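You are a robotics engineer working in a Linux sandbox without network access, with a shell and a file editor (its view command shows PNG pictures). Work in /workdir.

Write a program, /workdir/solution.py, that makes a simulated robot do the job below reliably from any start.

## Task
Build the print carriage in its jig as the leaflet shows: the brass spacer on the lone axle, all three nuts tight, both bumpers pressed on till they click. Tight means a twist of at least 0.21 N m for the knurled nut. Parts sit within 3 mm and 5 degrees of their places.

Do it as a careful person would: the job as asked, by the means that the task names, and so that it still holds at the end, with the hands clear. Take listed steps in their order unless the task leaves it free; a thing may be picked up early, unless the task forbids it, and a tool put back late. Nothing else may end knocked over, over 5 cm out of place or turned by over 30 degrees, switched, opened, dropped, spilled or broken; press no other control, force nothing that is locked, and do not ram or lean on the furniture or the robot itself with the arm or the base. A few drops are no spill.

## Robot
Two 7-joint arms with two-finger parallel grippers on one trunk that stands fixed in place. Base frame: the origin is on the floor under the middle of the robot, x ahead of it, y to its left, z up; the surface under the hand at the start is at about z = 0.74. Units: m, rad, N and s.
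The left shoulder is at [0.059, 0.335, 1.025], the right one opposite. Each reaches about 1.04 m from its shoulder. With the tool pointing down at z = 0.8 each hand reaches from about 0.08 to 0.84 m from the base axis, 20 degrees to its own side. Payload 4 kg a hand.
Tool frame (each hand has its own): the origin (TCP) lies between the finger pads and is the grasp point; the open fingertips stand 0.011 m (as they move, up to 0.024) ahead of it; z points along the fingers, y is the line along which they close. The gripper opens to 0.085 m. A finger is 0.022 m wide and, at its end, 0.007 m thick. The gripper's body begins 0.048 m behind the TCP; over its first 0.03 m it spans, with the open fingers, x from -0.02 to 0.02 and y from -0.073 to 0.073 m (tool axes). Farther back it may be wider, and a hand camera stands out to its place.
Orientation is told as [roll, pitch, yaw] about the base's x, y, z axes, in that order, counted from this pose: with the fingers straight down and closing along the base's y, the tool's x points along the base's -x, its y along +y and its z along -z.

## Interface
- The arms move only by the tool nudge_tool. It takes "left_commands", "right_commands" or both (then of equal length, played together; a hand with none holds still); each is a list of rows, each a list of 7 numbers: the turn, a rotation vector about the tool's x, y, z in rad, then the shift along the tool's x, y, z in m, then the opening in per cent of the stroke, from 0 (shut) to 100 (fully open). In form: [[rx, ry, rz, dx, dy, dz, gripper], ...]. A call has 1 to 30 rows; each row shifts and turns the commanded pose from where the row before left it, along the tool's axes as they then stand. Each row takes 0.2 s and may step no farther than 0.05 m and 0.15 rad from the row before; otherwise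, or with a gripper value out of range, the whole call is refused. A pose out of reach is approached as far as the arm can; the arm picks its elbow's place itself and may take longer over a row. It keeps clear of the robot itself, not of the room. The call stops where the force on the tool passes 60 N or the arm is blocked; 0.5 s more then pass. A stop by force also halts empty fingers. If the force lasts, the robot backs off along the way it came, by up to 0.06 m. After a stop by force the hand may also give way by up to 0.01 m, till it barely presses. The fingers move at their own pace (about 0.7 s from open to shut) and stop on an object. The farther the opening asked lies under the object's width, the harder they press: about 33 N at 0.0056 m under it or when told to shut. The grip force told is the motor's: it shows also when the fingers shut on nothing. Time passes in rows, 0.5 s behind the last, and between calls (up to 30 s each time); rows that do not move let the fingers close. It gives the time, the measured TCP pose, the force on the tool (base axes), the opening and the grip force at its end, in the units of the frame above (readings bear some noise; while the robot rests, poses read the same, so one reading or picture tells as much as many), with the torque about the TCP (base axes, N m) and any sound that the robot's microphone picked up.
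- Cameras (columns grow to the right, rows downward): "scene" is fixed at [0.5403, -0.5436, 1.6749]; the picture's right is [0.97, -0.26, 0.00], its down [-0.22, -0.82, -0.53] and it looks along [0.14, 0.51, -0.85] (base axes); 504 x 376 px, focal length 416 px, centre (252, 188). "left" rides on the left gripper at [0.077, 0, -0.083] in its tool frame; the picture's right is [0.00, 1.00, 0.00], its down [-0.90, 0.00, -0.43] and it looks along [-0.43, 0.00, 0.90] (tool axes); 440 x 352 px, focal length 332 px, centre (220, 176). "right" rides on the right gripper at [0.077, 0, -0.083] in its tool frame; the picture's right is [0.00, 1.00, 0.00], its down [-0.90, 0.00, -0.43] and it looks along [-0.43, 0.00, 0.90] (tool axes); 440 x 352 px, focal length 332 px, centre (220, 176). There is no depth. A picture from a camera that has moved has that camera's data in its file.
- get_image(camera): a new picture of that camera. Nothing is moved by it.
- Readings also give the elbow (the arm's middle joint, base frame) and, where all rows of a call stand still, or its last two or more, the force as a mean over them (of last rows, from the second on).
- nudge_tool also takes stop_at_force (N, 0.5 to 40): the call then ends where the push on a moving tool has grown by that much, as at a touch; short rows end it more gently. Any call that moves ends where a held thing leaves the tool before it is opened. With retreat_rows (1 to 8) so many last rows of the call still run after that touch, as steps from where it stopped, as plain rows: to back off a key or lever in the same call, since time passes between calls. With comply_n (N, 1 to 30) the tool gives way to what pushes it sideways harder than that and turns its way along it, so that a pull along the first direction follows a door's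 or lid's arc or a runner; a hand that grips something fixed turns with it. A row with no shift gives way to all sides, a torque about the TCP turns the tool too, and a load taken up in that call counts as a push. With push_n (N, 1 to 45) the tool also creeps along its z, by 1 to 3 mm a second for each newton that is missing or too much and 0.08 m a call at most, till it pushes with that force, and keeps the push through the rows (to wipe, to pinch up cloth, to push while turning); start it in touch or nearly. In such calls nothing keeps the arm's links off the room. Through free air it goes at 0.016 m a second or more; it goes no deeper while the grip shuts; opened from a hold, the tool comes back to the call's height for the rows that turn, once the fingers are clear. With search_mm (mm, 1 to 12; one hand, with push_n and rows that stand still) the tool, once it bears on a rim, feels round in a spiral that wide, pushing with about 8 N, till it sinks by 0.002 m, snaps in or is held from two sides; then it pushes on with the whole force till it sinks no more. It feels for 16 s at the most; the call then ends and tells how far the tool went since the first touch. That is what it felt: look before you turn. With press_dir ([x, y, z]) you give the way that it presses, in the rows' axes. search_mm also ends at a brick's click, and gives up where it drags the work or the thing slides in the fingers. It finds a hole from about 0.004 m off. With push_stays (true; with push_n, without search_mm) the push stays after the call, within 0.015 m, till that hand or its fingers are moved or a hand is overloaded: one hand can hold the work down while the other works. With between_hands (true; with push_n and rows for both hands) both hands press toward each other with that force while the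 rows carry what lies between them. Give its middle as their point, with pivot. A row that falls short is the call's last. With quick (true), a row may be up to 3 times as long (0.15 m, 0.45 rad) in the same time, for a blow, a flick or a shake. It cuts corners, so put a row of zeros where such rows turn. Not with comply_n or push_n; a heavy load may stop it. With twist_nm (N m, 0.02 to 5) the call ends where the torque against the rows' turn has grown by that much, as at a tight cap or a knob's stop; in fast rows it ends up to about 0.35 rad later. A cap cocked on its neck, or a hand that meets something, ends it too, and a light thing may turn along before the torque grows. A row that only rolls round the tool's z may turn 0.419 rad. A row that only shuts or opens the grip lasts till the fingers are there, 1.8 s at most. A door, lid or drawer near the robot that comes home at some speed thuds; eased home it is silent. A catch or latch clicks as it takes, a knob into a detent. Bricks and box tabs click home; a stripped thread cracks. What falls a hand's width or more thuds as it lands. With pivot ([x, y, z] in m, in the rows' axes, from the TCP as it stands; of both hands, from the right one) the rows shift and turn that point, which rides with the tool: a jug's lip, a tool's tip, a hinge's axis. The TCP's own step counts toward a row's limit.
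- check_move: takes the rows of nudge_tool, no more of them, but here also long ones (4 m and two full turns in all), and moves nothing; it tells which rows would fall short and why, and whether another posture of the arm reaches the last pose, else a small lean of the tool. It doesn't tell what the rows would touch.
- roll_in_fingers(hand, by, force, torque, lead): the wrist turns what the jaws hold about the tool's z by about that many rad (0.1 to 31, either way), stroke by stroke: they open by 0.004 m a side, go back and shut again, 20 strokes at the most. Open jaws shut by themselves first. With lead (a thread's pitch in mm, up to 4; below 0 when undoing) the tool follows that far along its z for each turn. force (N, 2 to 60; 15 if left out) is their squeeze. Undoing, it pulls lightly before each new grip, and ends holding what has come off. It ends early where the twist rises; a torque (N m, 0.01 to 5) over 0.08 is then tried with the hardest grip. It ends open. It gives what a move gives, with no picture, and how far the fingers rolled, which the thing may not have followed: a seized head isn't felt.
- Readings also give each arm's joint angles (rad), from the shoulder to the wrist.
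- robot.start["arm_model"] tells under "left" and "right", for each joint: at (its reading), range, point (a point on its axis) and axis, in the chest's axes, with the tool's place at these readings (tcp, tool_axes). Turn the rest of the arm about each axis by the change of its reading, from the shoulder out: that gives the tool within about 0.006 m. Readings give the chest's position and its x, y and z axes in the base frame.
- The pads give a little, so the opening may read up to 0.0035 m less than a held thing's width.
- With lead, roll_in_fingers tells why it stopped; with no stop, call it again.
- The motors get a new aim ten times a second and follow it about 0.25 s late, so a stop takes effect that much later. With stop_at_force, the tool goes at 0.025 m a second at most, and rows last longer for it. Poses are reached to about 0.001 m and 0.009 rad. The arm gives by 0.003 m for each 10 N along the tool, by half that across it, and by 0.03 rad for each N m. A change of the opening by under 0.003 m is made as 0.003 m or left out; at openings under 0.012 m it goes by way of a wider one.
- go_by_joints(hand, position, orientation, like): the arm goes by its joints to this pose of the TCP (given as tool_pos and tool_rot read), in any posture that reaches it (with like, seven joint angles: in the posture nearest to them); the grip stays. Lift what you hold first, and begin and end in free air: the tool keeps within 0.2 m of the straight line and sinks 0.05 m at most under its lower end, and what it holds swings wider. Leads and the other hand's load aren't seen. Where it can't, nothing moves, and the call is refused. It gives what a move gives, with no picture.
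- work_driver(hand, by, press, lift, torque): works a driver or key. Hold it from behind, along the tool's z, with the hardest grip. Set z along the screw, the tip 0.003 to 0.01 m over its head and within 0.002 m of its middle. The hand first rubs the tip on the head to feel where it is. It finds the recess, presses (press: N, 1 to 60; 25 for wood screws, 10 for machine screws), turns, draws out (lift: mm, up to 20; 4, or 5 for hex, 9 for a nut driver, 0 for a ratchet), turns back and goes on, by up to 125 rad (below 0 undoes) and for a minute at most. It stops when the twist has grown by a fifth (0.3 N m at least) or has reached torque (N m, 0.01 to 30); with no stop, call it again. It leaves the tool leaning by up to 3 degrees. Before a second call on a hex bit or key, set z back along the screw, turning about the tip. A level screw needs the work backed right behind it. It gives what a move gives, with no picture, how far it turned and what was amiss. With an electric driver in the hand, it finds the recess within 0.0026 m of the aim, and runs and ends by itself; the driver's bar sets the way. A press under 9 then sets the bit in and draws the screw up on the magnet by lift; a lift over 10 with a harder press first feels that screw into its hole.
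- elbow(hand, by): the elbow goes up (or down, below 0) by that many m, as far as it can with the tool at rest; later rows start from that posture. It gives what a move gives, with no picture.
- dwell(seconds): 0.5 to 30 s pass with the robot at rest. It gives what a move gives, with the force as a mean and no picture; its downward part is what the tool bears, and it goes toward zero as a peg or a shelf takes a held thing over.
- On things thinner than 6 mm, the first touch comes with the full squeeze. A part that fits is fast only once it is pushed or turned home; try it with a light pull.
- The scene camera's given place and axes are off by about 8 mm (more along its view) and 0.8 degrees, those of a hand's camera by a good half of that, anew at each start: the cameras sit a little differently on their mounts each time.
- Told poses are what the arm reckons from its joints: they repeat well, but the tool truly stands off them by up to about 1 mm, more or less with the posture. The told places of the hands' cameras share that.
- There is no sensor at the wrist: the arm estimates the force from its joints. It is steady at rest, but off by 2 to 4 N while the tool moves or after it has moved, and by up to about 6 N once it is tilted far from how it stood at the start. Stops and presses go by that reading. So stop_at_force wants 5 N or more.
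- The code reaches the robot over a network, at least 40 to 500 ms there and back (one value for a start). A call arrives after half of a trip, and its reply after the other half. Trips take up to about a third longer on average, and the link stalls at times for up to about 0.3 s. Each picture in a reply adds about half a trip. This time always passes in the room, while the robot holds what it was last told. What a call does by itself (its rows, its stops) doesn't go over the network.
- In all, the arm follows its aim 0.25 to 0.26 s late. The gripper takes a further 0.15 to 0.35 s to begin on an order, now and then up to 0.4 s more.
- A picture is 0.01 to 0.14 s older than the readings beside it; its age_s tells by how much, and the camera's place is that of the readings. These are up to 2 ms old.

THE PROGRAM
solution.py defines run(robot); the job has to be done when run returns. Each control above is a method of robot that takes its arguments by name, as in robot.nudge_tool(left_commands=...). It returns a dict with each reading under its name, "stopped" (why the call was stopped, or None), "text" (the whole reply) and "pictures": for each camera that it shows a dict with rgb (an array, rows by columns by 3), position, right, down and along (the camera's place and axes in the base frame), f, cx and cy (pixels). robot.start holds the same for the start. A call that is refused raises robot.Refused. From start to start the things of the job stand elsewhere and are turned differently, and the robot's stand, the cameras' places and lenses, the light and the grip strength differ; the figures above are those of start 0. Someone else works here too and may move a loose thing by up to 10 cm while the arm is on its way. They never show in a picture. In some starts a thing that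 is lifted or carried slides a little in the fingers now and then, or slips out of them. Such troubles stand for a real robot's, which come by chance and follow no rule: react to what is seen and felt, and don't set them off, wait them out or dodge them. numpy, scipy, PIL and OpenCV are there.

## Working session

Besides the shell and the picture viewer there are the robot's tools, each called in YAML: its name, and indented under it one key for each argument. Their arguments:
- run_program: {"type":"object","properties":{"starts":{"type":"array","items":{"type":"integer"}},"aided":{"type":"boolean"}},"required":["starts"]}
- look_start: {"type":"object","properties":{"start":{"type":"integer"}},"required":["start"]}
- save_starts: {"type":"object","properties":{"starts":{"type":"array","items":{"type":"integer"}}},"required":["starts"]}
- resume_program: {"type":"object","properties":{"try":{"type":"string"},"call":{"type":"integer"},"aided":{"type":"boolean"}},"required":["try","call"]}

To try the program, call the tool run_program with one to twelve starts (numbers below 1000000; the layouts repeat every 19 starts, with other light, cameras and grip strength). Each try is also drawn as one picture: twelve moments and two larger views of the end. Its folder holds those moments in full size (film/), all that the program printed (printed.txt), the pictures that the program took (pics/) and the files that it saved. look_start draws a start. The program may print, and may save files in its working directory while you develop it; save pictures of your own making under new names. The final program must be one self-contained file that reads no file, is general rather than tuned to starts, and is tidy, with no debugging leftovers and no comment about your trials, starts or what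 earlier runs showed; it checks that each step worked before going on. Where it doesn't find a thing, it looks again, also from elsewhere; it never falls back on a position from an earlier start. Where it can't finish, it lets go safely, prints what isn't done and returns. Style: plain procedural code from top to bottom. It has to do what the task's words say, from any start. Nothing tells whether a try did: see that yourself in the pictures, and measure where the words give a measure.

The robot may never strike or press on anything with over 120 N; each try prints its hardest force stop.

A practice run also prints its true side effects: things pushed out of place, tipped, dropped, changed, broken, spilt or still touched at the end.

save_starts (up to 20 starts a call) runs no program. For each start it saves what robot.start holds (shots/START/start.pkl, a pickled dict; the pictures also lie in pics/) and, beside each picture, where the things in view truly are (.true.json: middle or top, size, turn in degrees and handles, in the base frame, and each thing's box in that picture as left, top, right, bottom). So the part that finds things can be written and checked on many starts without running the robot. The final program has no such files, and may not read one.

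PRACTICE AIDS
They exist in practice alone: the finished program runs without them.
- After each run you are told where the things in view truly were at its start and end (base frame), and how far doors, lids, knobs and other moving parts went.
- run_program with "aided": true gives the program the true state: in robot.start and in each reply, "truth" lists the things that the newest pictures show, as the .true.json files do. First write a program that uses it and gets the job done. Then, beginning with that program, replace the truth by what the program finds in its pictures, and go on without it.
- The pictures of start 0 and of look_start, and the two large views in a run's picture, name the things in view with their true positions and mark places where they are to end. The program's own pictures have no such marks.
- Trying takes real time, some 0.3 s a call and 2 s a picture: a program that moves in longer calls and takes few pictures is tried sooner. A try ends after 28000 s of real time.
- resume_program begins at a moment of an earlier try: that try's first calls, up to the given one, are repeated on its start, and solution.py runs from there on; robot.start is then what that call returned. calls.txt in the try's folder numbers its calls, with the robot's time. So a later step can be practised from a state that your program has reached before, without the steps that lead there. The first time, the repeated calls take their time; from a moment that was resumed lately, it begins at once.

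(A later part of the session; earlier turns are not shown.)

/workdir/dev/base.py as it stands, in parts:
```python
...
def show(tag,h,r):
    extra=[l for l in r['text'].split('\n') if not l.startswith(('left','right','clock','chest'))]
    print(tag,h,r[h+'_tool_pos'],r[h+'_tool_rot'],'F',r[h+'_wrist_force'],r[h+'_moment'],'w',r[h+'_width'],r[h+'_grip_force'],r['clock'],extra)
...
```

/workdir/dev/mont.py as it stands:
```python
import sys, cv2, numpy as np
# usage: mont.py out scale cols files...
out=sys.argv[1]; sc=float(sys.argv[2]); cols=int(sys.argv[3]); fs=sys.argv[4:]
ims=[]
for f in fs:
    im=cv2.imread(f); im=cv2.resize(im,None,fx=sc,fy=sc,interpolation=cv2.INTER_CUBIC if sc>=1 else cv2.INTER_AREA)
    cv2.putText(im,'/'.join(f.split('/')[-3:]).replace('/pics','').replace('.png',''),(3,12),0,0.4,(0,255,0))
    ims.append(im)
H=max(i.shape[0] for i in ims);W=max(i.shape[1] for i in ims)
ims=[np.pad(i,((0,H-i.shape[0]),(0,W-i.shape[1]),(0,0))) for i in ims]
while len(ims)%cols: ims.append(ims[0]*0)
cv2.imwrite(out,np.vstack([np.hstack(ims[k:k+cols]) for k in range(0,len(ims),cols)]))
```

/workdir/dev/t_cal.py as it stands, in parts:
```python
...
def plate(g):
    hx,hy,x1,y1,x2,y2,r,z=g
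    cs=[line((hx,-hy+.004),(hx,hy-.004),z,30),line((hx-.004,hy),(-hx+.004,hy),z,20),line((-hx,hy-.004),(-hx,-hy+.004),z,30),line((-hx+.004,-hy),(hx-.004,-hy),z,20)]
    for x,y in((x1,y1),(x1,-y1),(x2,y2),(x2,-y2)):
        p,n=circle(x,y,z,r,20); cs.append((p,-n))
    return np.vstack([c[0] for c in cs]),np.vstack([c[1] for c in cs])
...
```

run_program:
  starts: [0,7,12,21,28,48]
  aided: true

```text
start 0: the program ran to its end; ended at 54 s after 41 calls; force stops 0; side effects: none; picture: runs/010_start0/film.png
truly, at the start (base frame, m): round wheel spacer middle [0.598, 0.277, 0.746], turned -155.0 degrees; guide wheel middle [0.748, 0.269, 0.747], turned 178.0 degrees; round wheel spacer middle [0.483, 0.271, 0.746], turned -159.0 degrees; guide wheel middle [0.475, 0.174, 0.747], turned -142.0 degrees; hex wheel spacer middle [0.624, 0.396, 0.746], turned -141.0 degrees; guide wheel middle [0.739, 0.147, 0.747], turned 34.0 degrees; wheel yoke middle [0.615, -0.295, 0.745], turned 50.0 degrees; knurled nut middle [0.766, -0.017, 0.749], turned 80.0 degrees; knurled nut middle [0.533, 0.017, 0.749], turned -54.0 degrees; knurled nut middle [0.876, -0.289, 0.749], turned 56.0 degrees; end bumper middle [0.456, -0.119, 0.75], turned -20.0 degrees; end bumper middle [0.506, -0.061, 0.75], turned -159.0 degrees; carriage plate middle [0.64, -0.02, 0.783], turned -90.0 degrees
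truly, at the end (base frame, m): round wheel spacer middle [0.598, 0.277, 0.746], turned -155.0 degrees; guide wheel middle [0.748, 0.269, 0.747], turned 178.0 degrees; round wheel spacer middle [0.483, 0.271, 0.746], turned -159.0 degrees; guide wheel middle [0.475, 0.174, 0.747], turned -142.0 degrees; hex wheel spacer middle [0.624, 0.396, 0.746], turned -141.0 degrees; guide wheel middle [0.739, 0.147, 0.747], turned 34.0 degrees; wheel yoke middle [0.615, -0.295, 0.745], turned 50.0 degrees; knurled nut middle [0.766, -0.017, 0.749], turned 80.0 degrees; knurled nut middle [0.533, 0.017, 0.749], turned -54.0 degrees; knurled nut middle [0.876, -0.289, 0.749], turned 56.0 degrees; end bumper middle [0.456, -0.119, 0.75], turned -20.0 degrees; end bumper middle [0.506, -0.061, 0.75], turned -159.0 degrees

start 7: the program ran to its end; ended at 72 s after 41 calls; force stops 0; side effects: none; picture: runs/010_start7/film.png
truly, at the start (base frame, m): round wheel spacer middle [0.602, 0.259, 0.746], turned 132.0 degrees; guide wheel middle [0.404, -0.213, 0.747], turned 169.0 degrees; round wheel spacer middle [0.374, 0.113, 0.746], turned 136.0 degrees; guide wheel middle [0.406, 0.011, 0.747], turned 2.0 degrees; hex wheel spacer middle [0.416, 0.171, 0.746], turned 19.0 degrees; guide wheel middle [0.544, 0.159, 0.747], turned -153.0 degrees; wheel yoke middle [0.483, -0.4, 0.745], turned -134.0 degrees; knurled nut middle [0.38, -0.086, 0.749], turned -49.0 degrees; knurled nut middle [0.504, -0.276, 0.749], turned 29.0 degrees; knurled nut middle [0.741, -0.241, 0.749], turned -143.0 degrees; end bumper middle [0.339, -0.225, 0.75], turned 137.0 degrees; end bumper middle [0.322, -0.343, 0.75], turned 81.0 degrees; carriage plate middle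 [0.54, -0.07, 0.783], turned -90.0 degrees
truly, at the end (base frame, m): round wheel spacer middle [0.602, 0.259, 0.746], turned 132.0 degrees; guide wheel middle [0.404, -0.213, 0.747], turned 169.0 degrees; round wheel spacer middle [0.374, 0.113, 0.746], turned 136.0 degrees; guide wheel middle [0.406, 0.011, 0.747], turned 2.0 degrees; hex wheel spacer middle [0.416, 0.171, 0.746], turned 19.0 degrees; guide wheel middle [0.544, 0.159, 0.747], turned -153.0 degrees; wheel yoke middle [0.483, -0.4, 0.745], turned -134.0 degrees; knurled nut middle [0.38, -0.086, 0.749], turned -49.0 degrees; knurled nut middle [0.504, -0.276, 0.749], turned 29.0 degrees; knurled nut middle [0.741, -0.241, 0.749], turned -143.0 degrees; end bumper middle [0.339, -0.225, 0.75], turned 137.0 degrees; end bumper middle [0.322, -0.343, 0.75], turned 81.0 degrees

start 12: the program ran to its end; ended at 57 s after 41 calls; force stops 0; side effects: none; picture: runs/010_start12/film.png
truly, at the start (base frame, m): round wheel spacer middle [0.677, 0.335, 0.746], turned 165.0 degrees; guide wheel middle [0.506, -0.065, 0.747], turned 124.0 degrees; round wheel spacer middle [0.749, 0.15, 0.746], turned -134.0 degrees; guide wheel middle [0.609, 0.249, 0.747], turned 78.0 degrees; hex wheel spacer middle [0.535, 0.239, 0.746], turned -77.0 degrees; guide wheel middle [0.769, -0.025, 0.747], turned 170.0 degrees; wheel yoke middle [0.917, -0.264, 0.745], turned -64.0 degrees; knurled nut middle [0.748, -0.197, 0.749], turned -55.0 degrees; knurled nut middle [0.563, -0.349, 0.749], turned -174.0 degrees; knurled nut middle [0.493, -0.303, 0.749], turned 13.0 degrees; end bumper middle [0.594, -0.247, 0.75], turned -51.0 degrees; end bumper middle [0.647, -0.462, 0.75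], turned 116.0 degrees; carriage plate middle [0.64, -0.02, 0.783], turned -90.0 degrees
truly, at the end (base frame, m): round wheel spacer middle [0.677, 0.335, 0.746], turned 165.0 degrees; guide wheel middle [0.506, -0.065, 0.747], turned 124.0 degrees; round wheel spacer middle [0.749, 0.15, 0.746], turned -134.0 degrees; guide wheel middle [0.609, 0.249, 0.747], turned 78.0 degrees; hex wheel spacer middle [0.535, 0.239, 0.746], turned -77.0 degrees; guide wheel middle [0.769, -0.025, 0.747], turned 170.0 degrees; wheel yoke middle [0.917, -0.264, 0.745], turned -64.0 degrees; knurled nut middle [0.748, -0.197, 0.749], turned -55.0 degrees; knurled nut middle [0.563, -0.349, 0.749], turned -174.0 degrees; knurled nut middle [0.493, -0.303, 0.749], turned 13.0 degrees; end bumper middle [0.594, -0.247, 0.75], turned -51.0 degrees; end bumper middle [0.647, -0.462, 0.75], turned 116.0 degrees

start 21: the program ran to its end; ended at 61 s after 41 calls; force stops 0; side effects: none; picture: runs/010_start21/film.png
truly, at the start (base frame, m): round wheel spacer middle [0.293, 0.2, 0.746], turned -144.0 degrees; guide wheel middle [0.618, 0.315, 0.747], turned 17.0 degrees; round wheel spacer middle [0.403, 0.347, 0.746], turned -66.0 degrees; guide wheel middle [0.32, 0.068, 0.747], turned -80.0 degrees; hex wheel spacer middle [0.369, 0.297, 0.746], turned 107.0 degrees; guide wheel middle [0.461, 0.253, 0.747], turned 140.0 degrees; wheel yoke middle [0.61, -0.16, 0.745], turned 75.0 degrees; knurled nut middle [0.64, -0.019, 0.749], turned 102.0 degrees; knurled nut middle [0.307, -0.01, 0.749], turned -16.0 degrees; knurled nut middle [0.343, -0.184, 0.749], turned -27.0 degrees; end bumper middle [0.407, -0.28, 0.75], turned -56.0 degrees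; end bumper middle [0.375, -0.132, 0.75], turned 0.0 degrees; carriage plate middle [0.49, 0.08, 0.783], turned -90.0 degrees
truly, at the end (base frame, m): round wheel spacer middle [0.293, 0.2, 0.746], turned -144.0 degrees; guide wheel middle [0.618, 0.315, 0.747], turned 17.0 degrees; round wheel spacer middle [0.403, 0.347, 0.746], turned -66.0 degrees; guide wheel middle [0.32, 0.068, 0.747], turned -80.0 degrees; hex wheel spacer middle [0.369, 0.297, 0.746], turned 107.0 degrees; guide wheel middle [0.461, 0.253, 0.747], turned 140.0 degrees; wheel yoke middle [0.61, -0.16, 0.745], turned 75.0 degrees; knurled nut middle [0.307, -0.01, 0.749], turned -16.0 degrees; knurled nut middle [0.343, -0.184, 0.749], turned -27.0 degrees; end bumper middle [0.407, -0.28, 0.75], turned -56.0 degrees; end bumper middle [0.375, -0.132, 0.75], turned 0.0 degrees

start 28: the program ran to its end; ended at 67 s after 41 calls; force stops 0; side effects: none; picture: runs/010_start28/film.png
truly, at the start (base frame, m): round wheel spacer middle [0.762, 0.27, 0.746], turned 168.0 degrees; guide wheel middle [0.835, 0.182, 0.747], turned 25.0 degrees; round wheel spacer middle [0.668, 0.237, 0.746], turned -84.0 degrees; guide wheel middle [0.581, 0.322, 0.747], turned 132.0 degrees; hex wheel spacer middle [0.56, 0.036, 0.746], turned 106.0 degrees; guide wheel middle [0.545, 0.225, 0.747], turned -102.0 degrees; wheel yoke middle [0.815, -0.2, 0.745], turned 93.0 degrees; knurled nut middle [0.576, -0.109, 0.749], turned 172.0 degrees; knurled nut middle [0.606, -0.158, 0.749], turned -79.0 degrees; knurled nut middle [0.529, -0.248, 0.749], turned -156.0 degrees; end bumper middle [0.543, 0.163, 0.75], turned -154.0 degrees; end bumper middle [0.5, -0.055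, 0.75], turned -112.0 degrees; carriage plate middle [0.69, 0.03, 0.783], turned -90.0 degrees
truly, at the end (base frame, m): round wheel spacer middle [0.762, 0.27, 0.746], turned 168.0 degrees; guide wheel middle [0.835, 0.182, 0.747], turned 25.0 degrees; round wheel spacer middle [0.668, 0.237, 0.746], turned -84.0 degrees; guide wheel middle [0.581, 0.322, 0.747], turned 132.0 degrees; hex wheel spacer middle [0.56, 0.036, 0.746], turned 106.0 degrees; guide wheel middle [0.545, 0.225, 0.747], turned -102.0 degrees; wheel yoke middle [0.815, -0.2, 0.745], turned 93.0 degrees; knurled nut middle [0.576, -0.109, 0.749], turned 172.0 degrees; knurled nut middle [0.606, -0.158, 0.749], turned -79.0 degrees; knurled nut middle [0.529, -0.248, 0.749], turned -156.0 degrees; end bumper middle [0.543, 0.163, 0.75], turned -154.0 degrees; end bumper middle [0.5, -0.055, 0.75], turned -112.0 degrees

start 48: the program ran to its end; ended at 69 s after 41 calls; force stops 0; side effects: none; picture: runs/010_start48/film.png
truly, at the start (base frame, m): round wheel spacer middle [0.597, 0.285, 0.746], turned -163.0 degrees; guide wheel middle [0.521, 0.302, 0.747], turned 69.0 degrees; round wheel spacer middle [0.697, 0.187, 0.746], turned 149.0 degrees; guide wheel middle [0.416, 0.273, 0.747], turned -152.0 degrees; hex wheel spacer middle [0.399, 0.16, 0.746], turned -82.0 degrees; guide wheel middle [0.478, 0.417, 0.747], turned -19.0 degrees; wheel yoke middle [0.621, -0.33, 0.745], turned -35.0 degrees; knurled nut middle [0.478, -0.186, 0.749], turned -162.0 degrees; knurled nut middle [0.485, -0.31, 0.749], turned 76.0 degrees; knurled nut middle [0.469, -0.259, 0.749], turned -99.0 degrees; end bumper middle [0.764, -0.171, 0.75], turned 165.0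 degrees; end bumper middle [0.464, -0.011, 0.75], turned 162.0 degrees; carriage plate middle [0.59, 0.03, 0.783], turned -90.0 degrees
truly, at the end (base frame, m): round wheel spacer middle [0.597, 0.285, 0.746], turned -163.0 degrees; guide wheel middle [0.521, 0.302, 0.747], turned 69.0 degrees; round wheel spacer middle [0.697, 0.187, 0.746], turned 149.0 degrees; guide wheel middle [0.416, 0.273, 0.747], turned -152.0 degrees; hex wheel spacer middle [0.399, 0.16, 0.746], turned -82.0 degrees; guide wheel middle [0.478, 0.417, 0.747], turned -19.0 degrees; wheel yoke middle [0.621, -0.33, 0.745], turned -35.0 degrees; knurled nut middle [0.478, -0.186, 0.749], turned -162.0 degrees; knurled nut middle [0.485, -0.31, 0.749], turned 76.0 degrees; knurled nut middle [0.469, -0.259, 0.749], turned -99.0 degrees; end bumper middle [0.764, -0.171, 0.75], turned 165.0 degrees; end bumper middle [0.464, -0.011, 0.75], turned 162.0 degrees
```

```bash
cd /workdir; python dev/mont.py dev/a.png 0.85 5 $(ls runs/010_start12/pics/*left.png | sed -n 2,6p) $(ls runs/010_start12/pics/*right.png | sed -n 2,6p) $(ls runs/010_start48/pics/*left.png | sed -n 2,6p) $(ls runs/010_start48/pics/*right.png | sed -n 2,6p)  $(ls runs/010_start21/pics/*left.png | sed -n 2,6p) $(ls runs/010_start21/pics/*right.png | sed -n 2,6p); grep -v '^$' runs/010_start28/printed.txt | sed -n 8,12p
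```

```text
left [ 0.66   0.014  0.93  -0.184  0.   ] [-0.9 -1.   0.1] [0.0, 0.001, -0.187] [0.358, 1.098, -0.621, 0.501, 0.545, 1.625, 2.686] None 22.8
left [ 0.683  0.063  0.87  -0.104  0.   ] [-0.4  0.1  0.8] [0.002, 0.002, -0.11] [0.246, 1.124, -0.606, 0.649, 0.543, 1.47, 2.651] None 24.6
left [0.674 0.038 0.89  1.356 0.   ] [-0.4 -0.   0.4] [0.002, -0.004, 1.349] [0.351, 1.087, -0.372, 0.595, 0.33, 1.496, 1.236] None 28.3
left [0.674 0.038 0.89  2.756 0.   ] [-0.2 -0.4  0. ] [-0.002, -0.002, 2.752] [0.394, 1.072, -0.19, 0.602, 0.169, 1.48, -0.113] None 31.8
left [0.379 0.447 1.    0.95  0.   ] [0.5 0.6 1.2] [-0.002, 0.002, 0.943] [-1.377, 0.545, -1.517, 1.843, 0.562, 1.311, 1.908] None 36.0
```

View /workdir/dev/a.png

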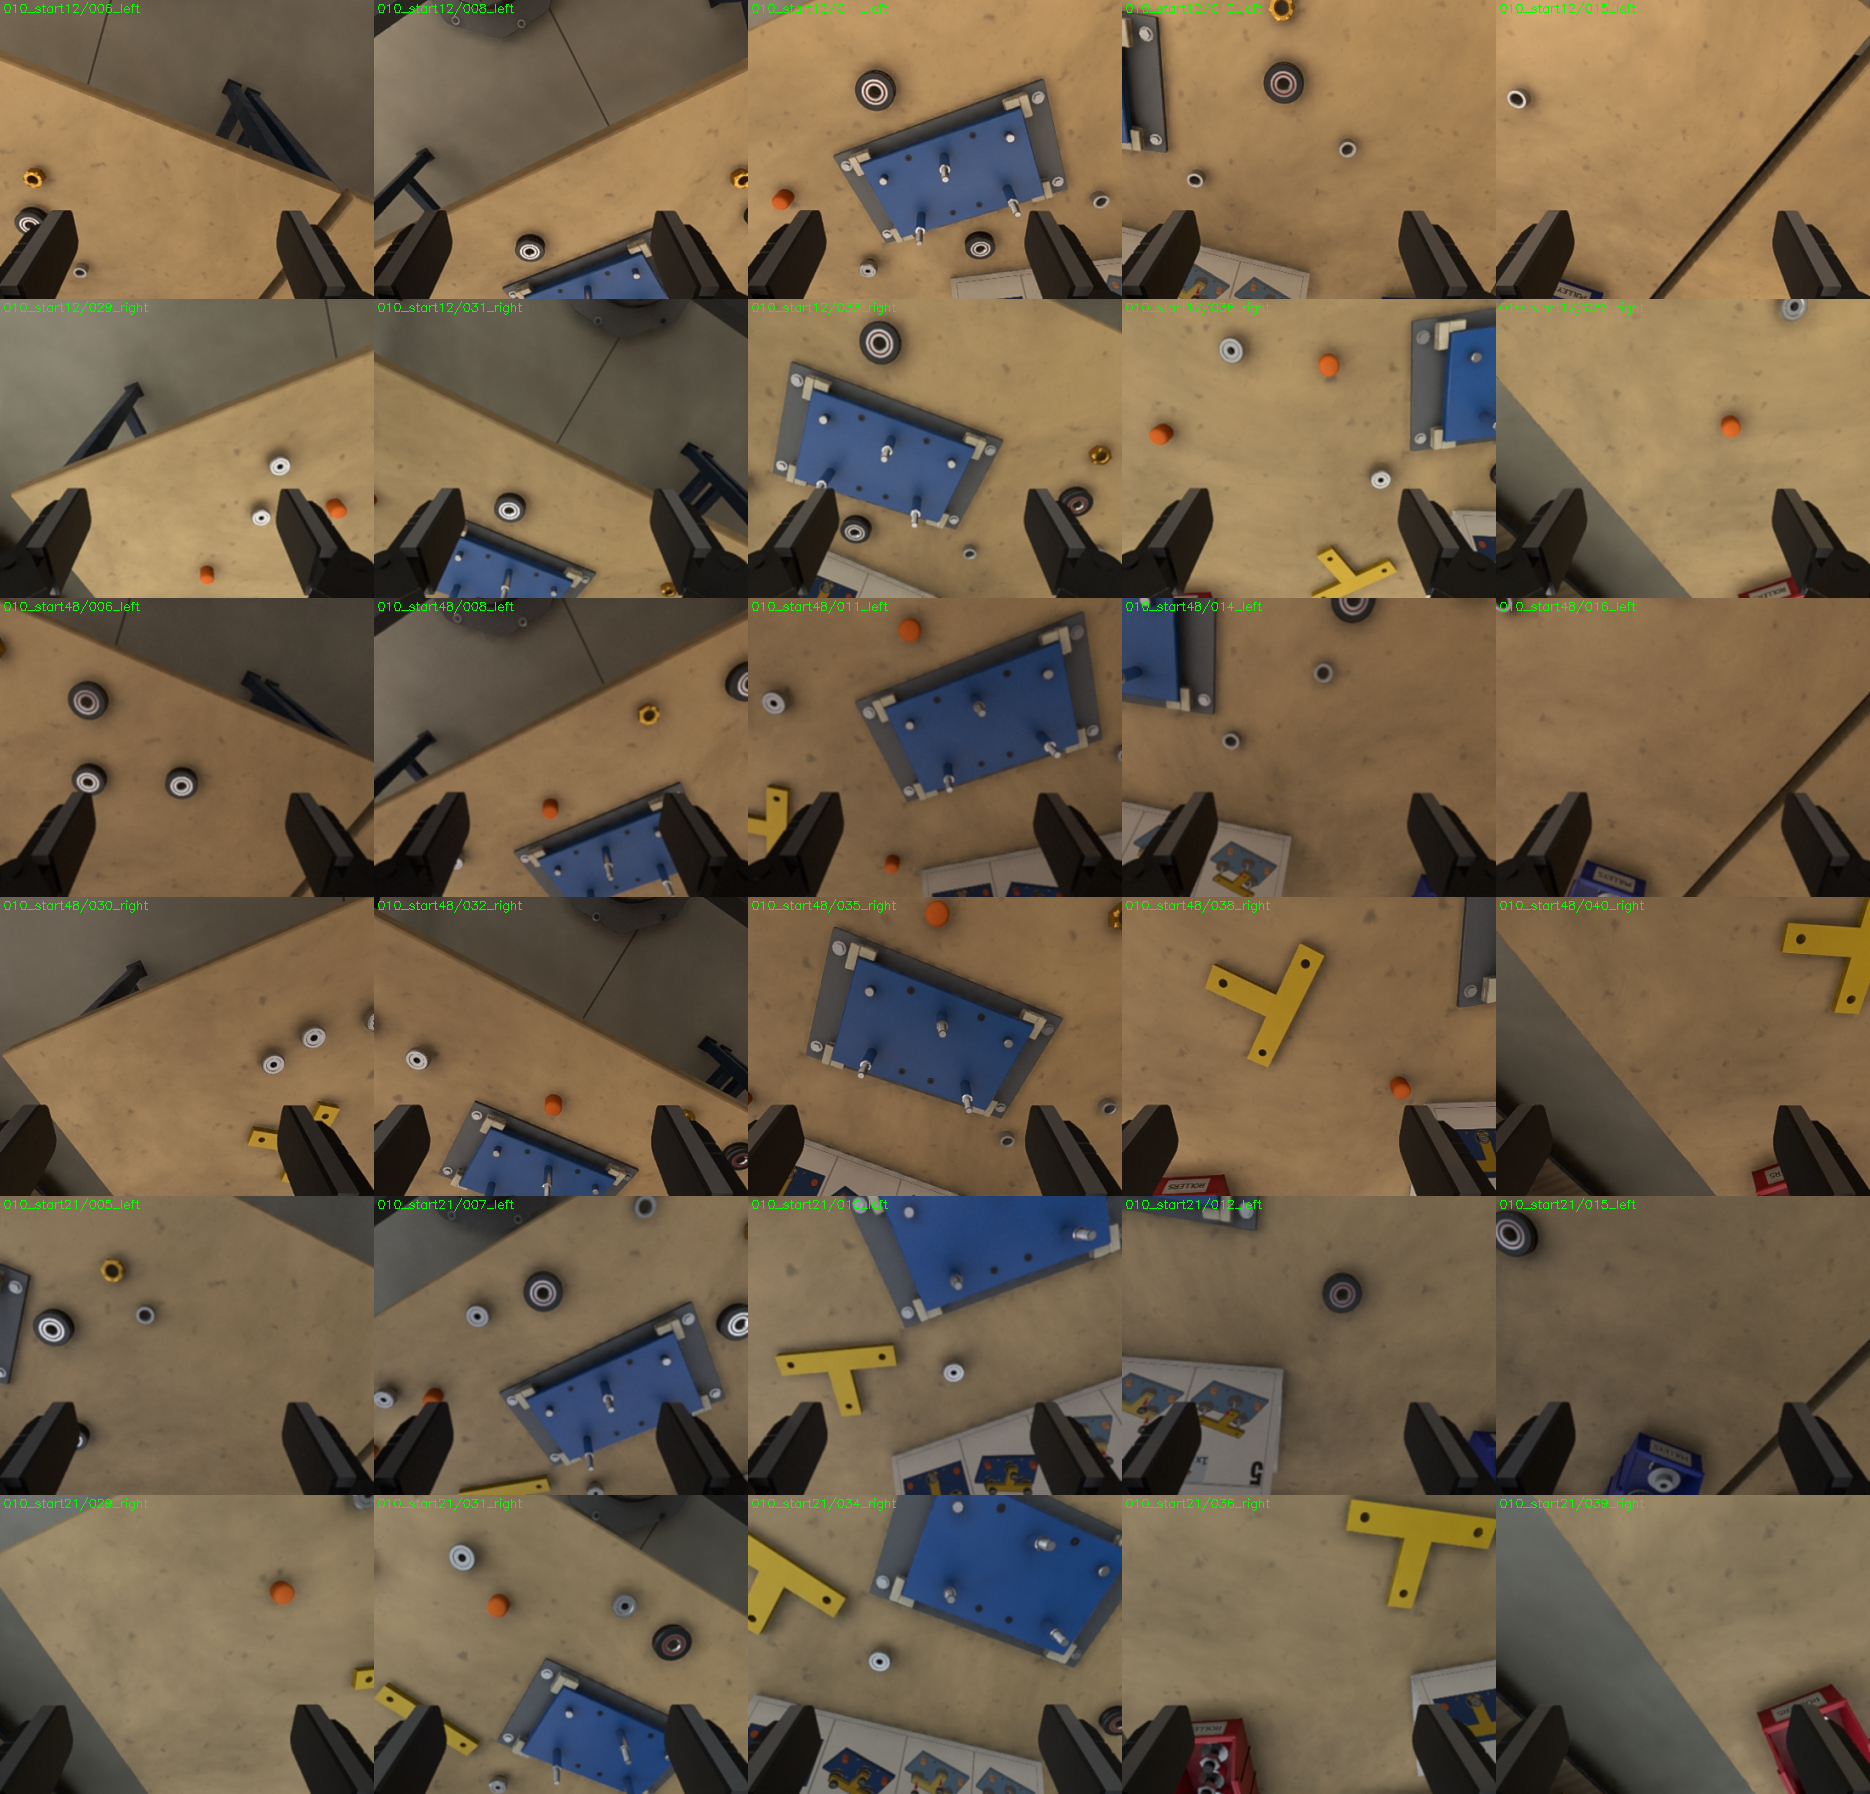

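```bash
cd /workdir && cat > src/a_head.py <<'E'
"""Build the print carriage in its jig: spacers, wheels, bumpers, yoke, nuts.

A pose of a hand is [x, y, z, yaw, lean]: the fingers close across the yaw and
point down, tipped forward by the lean. A pose of a thing is [x, y, z, yaw],
with z at its underside. Things are found and measured with the hand cameras,
which are first calibrated on the carriage plate.
"""
from types import SimpleNamespace

import cv2
import numpy as np
from scipy import ndimage
from scipy.optimize import least_squares
from scipy.spatial.transform import Rotation

TABLE = 0.74
TABLE_COLOUR = np.array([160.0, 132.0, 92.0])

# The robot.
SIDE = {"left": 1, "right": -1}
SHOULDER = {hand: np.array([0.06, 0.33 * side, 1.0247]) for hand, side in SIDE.items()}
WRIST_TO_TCP = 0.3095
REACH = 0.724                   # from the shoulder to the wrist
TWIST_RANGE = (0.2, 5.2)        # of the yaw, outward from the arm's heading
FINGERS_DOWN = np.diag([-1.0, 1.0, -1.0])
CAMERA_PLACE = np.array([0.077, 0.0, -0.083])
CAMERA_AXES = np.array([[0.0, -0.903, -0.4296], [1.0, 0.0, 0.0], [0.0, -0.4296, 0.903]])
STROKE = 0.085
CARRY_HEIGHT = 0.865

# The plate in its own frame: z from its top face, x away from the lone axle.
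PLATE_TOP = 0.764
PLATE_HALF = (0.0617, 0.0996)
JIG_HALF = (0.082, 0.132)
AXLES = [(-0.036, 0.0), (0.034, 0.058), (0.034, -0.058)]
PEGS = [(-0.036, 0.078), (-0.036, -0.078)]
SCREWS = [(-0.050, 0.040), (-0.050, -0.040), (0.0451, 0.018), (0.0451, -0.018)]
AXLE_TOP = 0.051
PEG_TOP = 0.0107

# The parts: width in the fingers, height, how far over the underside the fingertips stay.
WIDTH = {"brass spacer": 0.023, "round spacer": 0.021, "wheel": 0.044,
         "bumper": 0.023, "yoke": 0.028, "nut": 0.028}
HEIGHT = {"brass spacer": 0.012, "round spacer": 0.012, "wheel": 0.015,
          "bumper": 0.020, "yoke": 0.010, "nut": 0.018}
TIP_GAP = {"brass spacer": 0.002, "round spacer": 0.002, "wheel": 0.002,
           "bumper": 0.005, "yoke": 0.002, "nut": 0.005}
YOKE_CORNERS = [(0.048, -0.074), (0.048, 0.074), (0.020, 0.074), (0.020, 0.014),
                (-0.052, 0.014), (-0.052, -0.014), (0.020, -0.014), (0.020, -0.074)]

# The leaflet's steps: the part, and its seats on the plate.
STEPS = [("brass spacer", [(*AXLES[0], 0.0)]),
         ("round spacer", [(*axle, 0.0) for axle in AXLES[1:]]),
         ("wheel", [(*axle, 0.012) for axle in AXLES]),
         ("bumper", [(*peg, 0.0) for peg in PEGS]),
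         ("yoke", [(0.0, 0.0, 0.031)]),
         ("nut", [(*axle, 0.041) for axle in AXLES])]

# Layers of a picture in which edges are measured, and the eyes that an edge shows to.
STEEL, YELLOW, ORANGE, BLUE = range(4)
ANY_SIDE, FROM_BEHIND, FROM_FRONT = 0, 1, -1


E
cat > src/b_vision.py <<'E'
# ---------------------------------------------------------------- geometry

def turned(points, yaw):
    """Points or vectors (x, y, z) turned about the vertical."""
    return np.asarray(points) @ Rotation.from_euler("z", yaw).as_matrix().T


def placed(points, pose):
    """Points of a thing's own frame in the base frame."""
    return turned(points, pose[3]) + pose[:3]


def relative(points, pose):
    """Points of the base frame in a thing's own frame."""
    return turned(np.asarray(points) - pose[:3], -pose[3])


def wrapped(angle, period=2 * np.pi):
    return (angle + period / 2) % period - period / 2


def box_distance(points, half_x, half_y):
    return np.linalg.norm(np.maximum(abs(points[..., :2]) - [half_x, half_y], 0), axis=-1)


# ---------------------------------------------------------------- outlines
# An outline has one row for each edge point: the point, the direction in which
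# its layer falls off, the layer, and the side from which the edge is seen.

def ring(centre, z, radius, falls, layer, side=ANY_SIDE, count=28):
    angle = np.arange(count) * 2 * np.pi / count
    outward = np.c_[np.cos(angle), np.sin(angle), np.zeros(count)]
    return np.c_[np.r_[centre, z] + radius * outward, falls * outward, np.tile([layer, side], (count, 1))]


def polygon(corners, z, layer, side):
    rows = []
    for a, b in zip(np.array(corners), np.roll(corners, -1, axis=0)):
        length = np.linalg.norm(b - a)
        along = (b - a) / length
        for share in np.linspace(0.0025, length - 0.0025, max(5, int(length / 0.005))):
            rows.append([*(a + share * along), z, along[1], -along[0], 0, layer, side])
    return np.array(rows)


def outline(kind):
    middle = (0.0, 0.0)
    if kind == "plate":
        x, y = PLATE_HALF
        return np.vstack([polygon([(x, -y), (x, y), (-x, y), (-x, -y)], -0.001, BLUE, FROM_BEHIND),
                          *[ring(screw, 0.0007, 0.004, -1, BLUE, count=16) for screw in SCREWS],
                          *[ring(axle, AXLE_TOP, 0.003, 1, STEEL, count=16) for axle in AXLES],
                          *[ring(peg, PEG_TOP, 0.0043, 1, STEEL, count=16) for peg in PEGS]])
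    top = HEIGHT[kind]
    if kind == "yoke":
        return np.vstack([polygon(YOKE_CORNERS, top, YELLOW, FROM_BEHIND),
                          polygon(YOKE_CORNERS, 0.0, YELLOW, FROM_FRONT),
                          *[ring(axle, top, 0.0045, -1, YELLOW, FROM_BEHIND) for axle in AXLES]])
    if kind == "bumper":
        return np.vstack([ring(middle, 0.0165, 0.0112, 1, ORANGE, FROM_BEHIND, 48),
                          ring(middle, 0.0, 0.0115, 1, ORANGE, FROM_FRONT, 48)])
    if kind == "brass spacer":
        corners = [0.0133 * np.array([np.cos(a), np.sin(a)]) for a in (np.arange(6) + 0.5) * np.pi / 3]
        return np.vstack([ring(middle, top, 0.0068, -1, YELLOW), polygon(corners, top - 0.001, YELLOW, FROM_BEHIND)])
    radii = {"round spacer": [0.0071, 0.0102], "wheel": [0.0073, 0.0097, 0.0120, 0.0142], "nut": [0.0040, 0.0122]}
    return np.vstack([ring(middle, top, radius, (-1, 1)[i % 2], STEEL) for i, radius in enumerate(radii[kind])])


# ---------------------------------------------------------------- pictures

def tint(rgb):
    """How much warmer and redder than the table the pixels are, and how bright against it."""
    level = np.log((np.maximum(rgb, 0) + 6) / (TABLE_COLOUR + 6))
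    return level[..., 0] - level[..., 2], level[..., 0] - level[..., 1], np.exp(level[..., 1])


def table_colour(pictures, guess):
    """The table's colour in these pictures, found from a guess at it."""
    pixels = np.vstack([cv2.blur(picture["rgb"], (5, 5))[::4, ::4].reshape(-1, 3) for picture in pictures])
    for tolerance in (0.3, 0.15, 0.1):
        warmth, redness, brightness = tint(pixels * (TABLE_COLOUR / guess))
        alike = (abs(warmth) < tolerance) & (abs(redness) < tolerance) & (brightness > 0.45)
        if alike.mean() > 0.08:
            guess = np.median(pixels[alike], axis=0)
    return guess


def make_view(picture, colour, mount, opening=STROKE):
    """A picture balanced on the table's colour, with its edge layers and its camera."""
    rgb = (picture["rgb"] * (TABLE_COLOUR / table_colour([picture], colour))).astype(np.float32)
    rgb = cv2.GaussianBlur(rgb, (0, 0), 0.7)
    red, green, blue = rgb.transpose(2, 0, 1)
    axes = Rotation.from_matrix(np.array([picture["right"], picture["down"], picture["along"]]).T).as_matrix()
    tool_axes = axes @ CAMERA_AXES.T
    view = SimpleNamespace(rgb=rgb, layers=np.stack([rgb.min(axis=2), green - blue, red - green, blue - red]),
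                           focus=picture["f"], centre=np.array([picture["cx"], picture["cy"]]) - 0.5,
                           told_eye=np.array(picture["position"]), told_axes=axes, opening=opening,
                           tool_axes=tool_axes, tcp=picture["position"] - tool_axes @ CAMERA_PLACE)
    return mounted(view, mount)


def mounted(view, mount):
    """The view with its camera shifted and turned on the mount."""
    eye = view.told_eye + view.told_axes @ mount[:3]
    axes = view.told_axes @ Rotation.from_rotvec(mount[3:]).as_matrix()
    return SimpleNamespace(**{**vars(view), "eye": eye, "axes": axes})


def project(view, points):
    seen = (points - view.eye) @ view.axes
    return view.centre + view.focus * seen[..., :2] / np.maximum(seen[..., 2:], 1e-3)


def tip_lead(opening):
    """How far the fingertips stand ahead of the TCP."""
    return np.interp(opening, [0.021, 0.030, 0.044, 0.051, 0.070, STROKE], [0.024, 0.0236, 0.022, 0.0206, 0.016, 0.0107])


def in_sight(view, points):
    """Whether the points are inside the picture and not behind a finger."""
    pixel = project(view, points)
    seen = ((pixel > 1) & (pixel < np.array(view.rgb.shape[1::-1]) - 2)).all(axis=-1)
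    eye = (view.eye - view.tcp) @ view.tool_axes
    ray = (points - view.eye) @ view.tool_axes
    for x in (0.013, 0.004, -0.004, -0.013):
        share = (x - eye[0]) / np.minimum(ray[..., 0], -1e-6)
        y, z = eye[1] + share * ray[..., 1], eye[2] + share * ray[..., 2]
        seen &= (share > 1) | (abs(y) < view.opening / 2 - 0.002) | (z > tip_lead(view.opening) + 0.002)
    return seen


def grid(centre, half, cell):
    """A square of level points round a centre, with rows along x and columns along y."""
    steps = np.arange(-half, half + cell / 2, cell)
    return np.stack(np.meshgrid(steps, steps, [0.0], indexing="ij"), axis=-1)[:, :, 0] + centre


def colours(view, points):
    """Masks over a grid of points: what is in sight there, and what it looks like."""
    rgb = cv2.remap(view.rgb, project(view, points).astype(np.float32), None, cv2.INTER_LINEAR)
    warmth, redness, brightness = tint(rgb)
    seen = in_sight(view, points)
    masks = {"table": (abs(warmth) < 0.2) & (brightness > 0.4),
             "steel": (warmth < -0.24) & (warmth > -0.9) & (brightness > 0.45),
             "black": (warmth < -0.15) & (warmth > -0.9) & (brightness < 0.6),
             "yellow": (warmth > 0.3) & (redness < 0.35),
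             "orange": (warmth > 0.4) & (redness >= 0.35),
             "blue": warmth < -1.1}
    return {"seen": seen, **{name: mask & seen for name, mask in masks.items()}}


# ---------------------------------------------------------------- measuring

def sample(view, pixels, layer):
    layer = np.broadcast_to(layer, pixels.shape[:-1])
    return ndimage.map_coordinates(view.layers, [layer, pixels[..., 1], pixels[..., 0]], order=1, mode="nearest")


def facing(view, edges, pose):
    """The rows of an outline that this view can show."""
    points, falls = placed(edges[:, :3], pose), turned(edges[:, 3:6], pose[3])
    shown = edges[:, 7] * np.sum((points - view.eye) * falls, axis=1) >= 0
    return edges[shown & in_sight(view, points)]


def best_shift(view, edges, pose, shifts):
    """Of the given shifts of a pose, the one that lays the outline best on the picture."""
    points = placed(edges[:, :3], pose) + shifts[:, None]
    step = 0.0012 * turned(edges[:, 3:6], pose[3])
    fall = sample(view, project(view, points - step), edges[:, 6]) - sample(view, project(view, points + step), edges[:, 6])
    return shifts[np.clip(fall, -20, 45).sum(axis=1).argmax()]


def measure_edges(view, edges, pose, span):
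    """The edge points that show within a span of the outline: own place, pixel and normal."""
    points, falls = placed(edges[:, :3], pose), turned(edges[:, 3:6], pose[3])
    track = project(view, points[:, None] + np.linspace(-span, span, 25)[:, None] * falls[:, None])
    along = project(view, points + 1e-4 * np.cross([0, 0, 1], falls)) - project(view, points)
    normal = along[:, ::-1] * [1, -1] / np.linalg.norm(along, axis=1, keepdims=True)
    normal *= np.sign(np.sum(normal * (track[:, -1] - track[:, 0]), axis=1))[:, None]
    fall = sample(view, track - normal[:, None], edges[:, 6:7]) - sample(view, track + normal[:, None], edges[:, 6:7])
    row, peak = np.arange(len(edges)), fall.argmax(axis=1)
    near = np.linalg.norm(track - track[row, peak][:, None], axis=2) < 2.5
    weight = np.maximum(fall - 0.6 * fall[row, peak][:, None], 0) * near + 1e-9
    pixel = (weight[..., None] * track).sum(axis=1) / weight.sum(axis=1)[:, None]
    found = (fall[row, peak] > 9) & (peak > 0) & (peak < 24)
    return edges[found, :3], pixel[found], normal[found]


def misfit(view, measured, pose):
    points, pixel, normal = measured
    return np.sum((project(view, placed(points, pose)) - pixel) * normal, axis=1)


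def solve(errors, start):
    return least_squares(errors, start, loss="cauchy", f_scale=0.5, x_scale=0.001, max_nfev=25).x


def locate(view, kind, guess, within, doubt=(0.01, 0.01, 1e-5, 0.1)):
    """A thing's pose near a guess, and the share of its outline that bears it out."""
    edges = facing(view, outline(kind), guess)
    if len(edges) < 16:
        return np.array(guess), 0.0
    pose = guess + np.r_[best_shift(view, edges, guess, grid(0.0, within, 0.001).reshape(-1, 3)), 0]
    for span in (0.004 if kind == "yoke" else 0.002, 0.002, 0.0015):
        measured = measure_edges(view, edges, pose, span)
        start = pose
        pose = solve(lambda new: np.r_[misfit(view, measured, new), 0.3 * (new - start) / doubt], start)
    return pose, np.sum(abs(misfit(view, measured, pose)) < 1.0) / len(edges)


def calibrate(views, plate):
    """The camera's mount and the plate's pose, from several views of the plate."""
    shifts = np.vstack([grid([0, 0, z], 0.02, 0.002).reshape(-1, 3) for z in (-0.01, -0.005, 0, 0.005, 0.01)])
    measures = []
    for view in views:
        edges = facing(view, outline("plate"), plate)
        pose = plate + np.r_[best_shift(view, edges[edges[:, 6] == BLUE], plate, shifts), 0]
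        pose, _ = locate(view, "plate", pose, 0.002, (0.01, 0.01, 0.01, 0.1))
        measures.append(measure_edges(view, facing(view, outline("plate"), pose), pose, 0.002))

    def errors(values):
        misfits = [misfit(mounted(view, values[:6]), measured, plate + np.insert(values[6:], 2, 0))
                   for view, measured in zip(views, measures)]
        return np.r_[np.concatenate(misfits), values[3:6] * 300]

    values = least_squares(errors, np.zeros(9), loss="soft_l1", x_scale=0.001).x
    for span in (0.002, 0.0015):
        pose = plate + np.insert(values[6:], 2, 0)
        edges = [facing(mounted(view, values[:6]), outline("plate"), pose) for view in views]
        measures = [measure_edges(mounted(view, values[:6]), rows, pose, span) for view, rows in zip(views, edges)]
        values = solve(errors, values)
    share = np.sum(abs(errors(values)) < 1.0) / sum(map(len, edges))
    return values[:6], plate + np.insert(values[6:], 2, 0), share


# ---------------------------------------------------------------- finding

def ground_grid(view, z, half, cell):
    """A grid of points at a height, round the place that the camera looks at."""
    centre = view.eye + view.axes[:, 2] * (z - view.eye[2]) / view.axes[2, 2]
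    return grid(centre, half, cell)


def spot_plate(view):
    """The plate's pose if the whole of it shows, else None. The screws tell its ends apart."""
    points = ground_grid(view, PLATE_TOP, 0.5, 0.002)
    blue = ndimage.binary_opening(colours(view, points)["blue"], iterations=2)
    labels, count = ndimage.label(blue)
    for label in range(1, count + 1):
        cells = (points[labels == label][:, :2] * 1000).astype(np.float32)
        (x, y), sides, angle = cv2.minAreaRect(cells)
        if np.allclose(sorted(sides), 2000 * np.array(PLATE_HALF), atol=14) and 4 * len(cells) > 0.7 * np.prod(sides):
            yaw = np.radians(angle) + (0 if sides[0] < sides[1] else np.pi / 2)
            fits = [locate(view, "plate", np.array([x / 1000, y / 1000, PLATE_TOP, wrapped(yaw + turn)]),
                           0.008, (0.01, 0.01, 0.01, 0.1)) for turn in (0, np.pi)]
            return max(fits, key=lambda fit: fit[1])[0] * [1, 1, 0, 1] + [0, 0, PLATE_TOP, 0]
    return None


def ring_mean(mask, inner, outer):
    radius = np.hypot(*np.mgrid[-outer:outer + 1, -outer:outer + 1])
    kernel = ((radius >= inner) & (radius <= outer)).astype(np.float32)
    return cv2.filter2D(mask.astype(np.float32), -1, kernel / kernel.sum(), borderType=cv2.BORDER_CONSTANT)


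def spot_round_parts(view, points, masks):
    """Kind, pose and score of each round part: a ring of its colour with bare table round it."""
    patterns = {"brass spacer": ("yellow", 7, 11, 17, 21), "round spacer": ("steel", 7, 10, 13, 17),
                "wheel": ("black", 16, 20, 26, 30), "bumper": ("orange", 0, 9, 17, 21), "nut": ("steel", 6, 13, 18, 22)}
    found = []
    for kind, (colour, inner, outer, near, far) in patterns.items():
        own = ring_mean(masks[colour], inner, outer)
        bare = ring_mean(masks["table"], near, far)
        score = np.where((own > 0.6) & (bare > 0.45), own + 0.3 * bare, 0)
        peaks = (score > 0) & (score == ndimage.maximum_filter(score, 15))
        for cell in map(tuple, np.argwhere(peaks)):
            ray = points[cell] - view.eye
            top = view.eye + ray * (TABLE + HEIGHT[kind] * (0.5 if kind == "bumper" else 1) - view.eye[2]) / ray[2]
            found.append((kind, np.array([top[0], top[1], TABLE, 0.0]), own[cell], bare[cell]))
    return found
E
cat src/a_head.py src/b_vision.py > dev/vis.py
cat > dev/t_v1.py <<'E'
import sys,pickle,time; sys.path.insert(0,'dev')
from vis import *
np.set_printoptions(suppress=True,linewidth=200)
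RUNS=['010_start0','010_start7','010_start12','010_start21','010_start28','010_start48','009_start16']
CAL={}
for r in RUNS:
    D=pickle.load(open(f'runs/{r}/log.pkl','rb')); C=np.array([t for t in D['truth'] if 'plate' in t['name']][0]['centre'][:2])
    sc=D['log'][0]['pic']; t=time.time()
    p=spot_plate(make_view(sc,TABLE_COLOUR,np.zeros(6),10.0)); print(r,'scene',None if p is None else ((p-[*C,PLATE_TOP,0])*1000).round(1),round(time.time()-t,2))
    for h in SIDE:
        L=[l for l in D['log'] if l['hand']==h]
        col=table_colour([l['pic'] for l in L[:5]],TABLE_COLOUR)
        ps=[spot_plate(make_view(l['pic'],col,np.zeros(6))) for l in L]
        print('  ',h,col,[None if p is None else ((p-[*C,PLATE_TOP,0])*1000).round()[[0,1,3]].tolist() for p in ps])
        t=time.time(); g=[p for p in ps if p is not None][0]
        m,pl,sh=calibrate([make_view(l['pic'],col,np.zeros(6)) for l in L[5:]],g)
        print('      ',(m*1000).round(1),((pl-[*C,PLATE_TOP,0])*1000).round(1),round(sh,2),round(time.time()-t,2)); CAL[r,h]=(col,m,pl)
pickle.dump(CAL,open('dev/cal.pkl','wb'))
E
python dev/t_v1.py
```

```text
010_start0 scene [-6.2 -2.8  0.   5.9] 0.11
   left [149. 131.  99.] [None, None, None, None, None, [-0.0, -1.0, -8.0], None, [1.0, 0.0, -7.0], [-0.0, 1.0, -8.0]]
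       [ 2.2 -1.2 -0.2 -3.  -4.5 -6.3] [-0.4 -0.3  0.  -2. ] 0.92 0.39
   right [165. 136.  96.] [None, None, None, None, None, [-3.0, 0.0, -7.0], [-2.0, 0.0, -8.0], [2.0, 2.0, -6.0], [3.0, -2.0, -7.0]]
       [ -3.3   2.6   5.3  10.3   6.6 -15.3] [ 0.2 -1.   0.  10. ] 0.91 0.4
010_start7 scene None 0.05
   left [139. 111.  82.] [None, None, [-1.0, -4.0, 3.0], None, None, [-2.0, -4.0, 3.0], None, [4.0, -3.0, 4.0], [4.0, 3.0, 3.0]]
       [ 4.  -2.8  4.1 -7.1  1.9 -4.7] [ 0.9 -0.3  0.   8.5] 0.91 0.43
   right [135. 114.  84.] [None, None, [-2.0, -1.0, -1.0], None, None, [-2.0, -0.0, 0.0], None, [2.0, 2.0, -3.0], [4.0, -0.0, -1.0]]
       [-2.5 -0.4  2.8 -7.5  5.6  5. ] [ 1.2 -0.2  0.  -5.6] 0.95 0.41
010_start12 scene [ 3.  -3.3  0.   8.4] 0.11
   left [169. 134.  89.] [None, None, None, None, None, [3.0, -4.0, -1.0], [3.0, -5.0, -0.0], [6.0, 1.0, 1.0], [0.0, 4.0, -1.0]]
       [ 4.4 -5.2  1.3 -7.4 -2.  -1.7] [ 1.3 -0.3  0.   1. ] 0.92 0.43
   right [165. 139.  95.] [None, None, [2.0, -0.0, -2.0], None, None, [2.0, -1.0, -1.0], None, None, [-1.0, 1.0, 0.0]]
       [  1.6   4.1 -10.5   1.7  -1.   -1.6] [0.5 0.3 0.  0.9] 0.96 0.4
010_start21 scene None 0.05
   left [117. 100.  76.] [None, None, None, None, None, [-1.0, -4.0, -5.0], [-1.0, -4.0, -5.0], [3.0, -1.0, -8.0], [1.0, 3.0, -8.0]]
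       [ 1.4 -2.3  2.6 -2.8  8.7 -2.9] [-0.4 -0.3  0.  -0.9] 0.91 0.45
   right [134. 118.  90.] [None, [-1.0, -3.0, 4.0], [-3.0, -4.0, 1.0], None, None, [-3.0, -4.0, 2.0], [-3.0, -4.0, 2.0], [-5.0, 3.0, 2.0], [1.0, 5.0, 3.0]]
       [ 1.7 -1.2  9.5 -4.8  3.7  1.2] [-0.3  0.3  0.   1.7] 0.95 0.46
010_start28 scene None 0.07
   left [138. 114.  79.] [None, None, [-2.0, 1.0, 10.0], None, None, [-2.0, 0.0, 10.0], [-2.0, 0.0, 9.0], [-1.0, -2.0, 5.0], [2.0, -2.0, 6.0]]
       [-2.1 -0.2  5.4  1.1  4.2 10.3] [-0.1 -1.   0.  -1.6] 0.91 0.45
   right [161. 134.  94.] [None, None, [-2.0, -8.0, -7.0], None, None, [-2.0, -6.0, -8.0], [-3.0, -6.0, -9.0], [-4.0, 2.0, -9.0], [3.0, 5.0, -8.0]]
       [ 2.7  6.1 -1.5  1.4  6.4  1.7] [ 0.9 -0.9  0.  -8.5] 0.94 0.43
010_start48 scene [ -2.   -6.    0.  -17.1] 0.11
   left [128. 100.  68.] [None, None, [2.0, 1.0, -3.0], None, None, [2.0, 1.0, -3.0], [2.0, 1.0, -3.0], [-1.0, 1.0, -4.0], [-2.0, -2.0, -3.0]]
       [-2.1  1.3 -5.5  0.7  0.9 -2.8] [ 0.1 -0.5  0.  -0.3] 0.92 0.47
   right [132. 103.  71.] [None, [-2.0, -9.0, -3.0], [-3.0, -9.0, 0.0], None, None, [-3.0, -8.0, 0.0], [-4.0, -9.0, -0.0], [-10.0, 2.0, 1.0], [-2.0, 7.0, -2.0]]
       [ 8.   0.2 11.1 -0.4 -2.4 -3.3] [-0.9  0.1  0.   3.4] 0.96 0.45
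009_start16 scene None 0.06
   left [127. 100.  70.] [None, [-7.0, 0.0, 2.0], None, None, None, [-6.0, -2.0, 5.0], [-6.0, -2.0, 6.0], [0.0, -5.0, 4.0], [4.0, -0.0, 3.0]]
       [ 0.9 -1.   9.7 -7.5  3.5 12. ] [-0.9 -0.5  0.  -6.8] 0.91 0.45
   right [130. 111.  80.] [None, [-0.0, 1.0, -6.0], [-2.0, 2.0, -6.0], None, None, [-2.0, 1.0, -6.0], [-2.0, 1.0, -6.0], [0.0, 1.0, -6.0], [1.0, -1.0, -5.0]]
       [-1.8 -0.6 -0.5 -5.2  0.6 -5.1] [-1.  -0.1  0.  -1. ] 0.95 0.46
```

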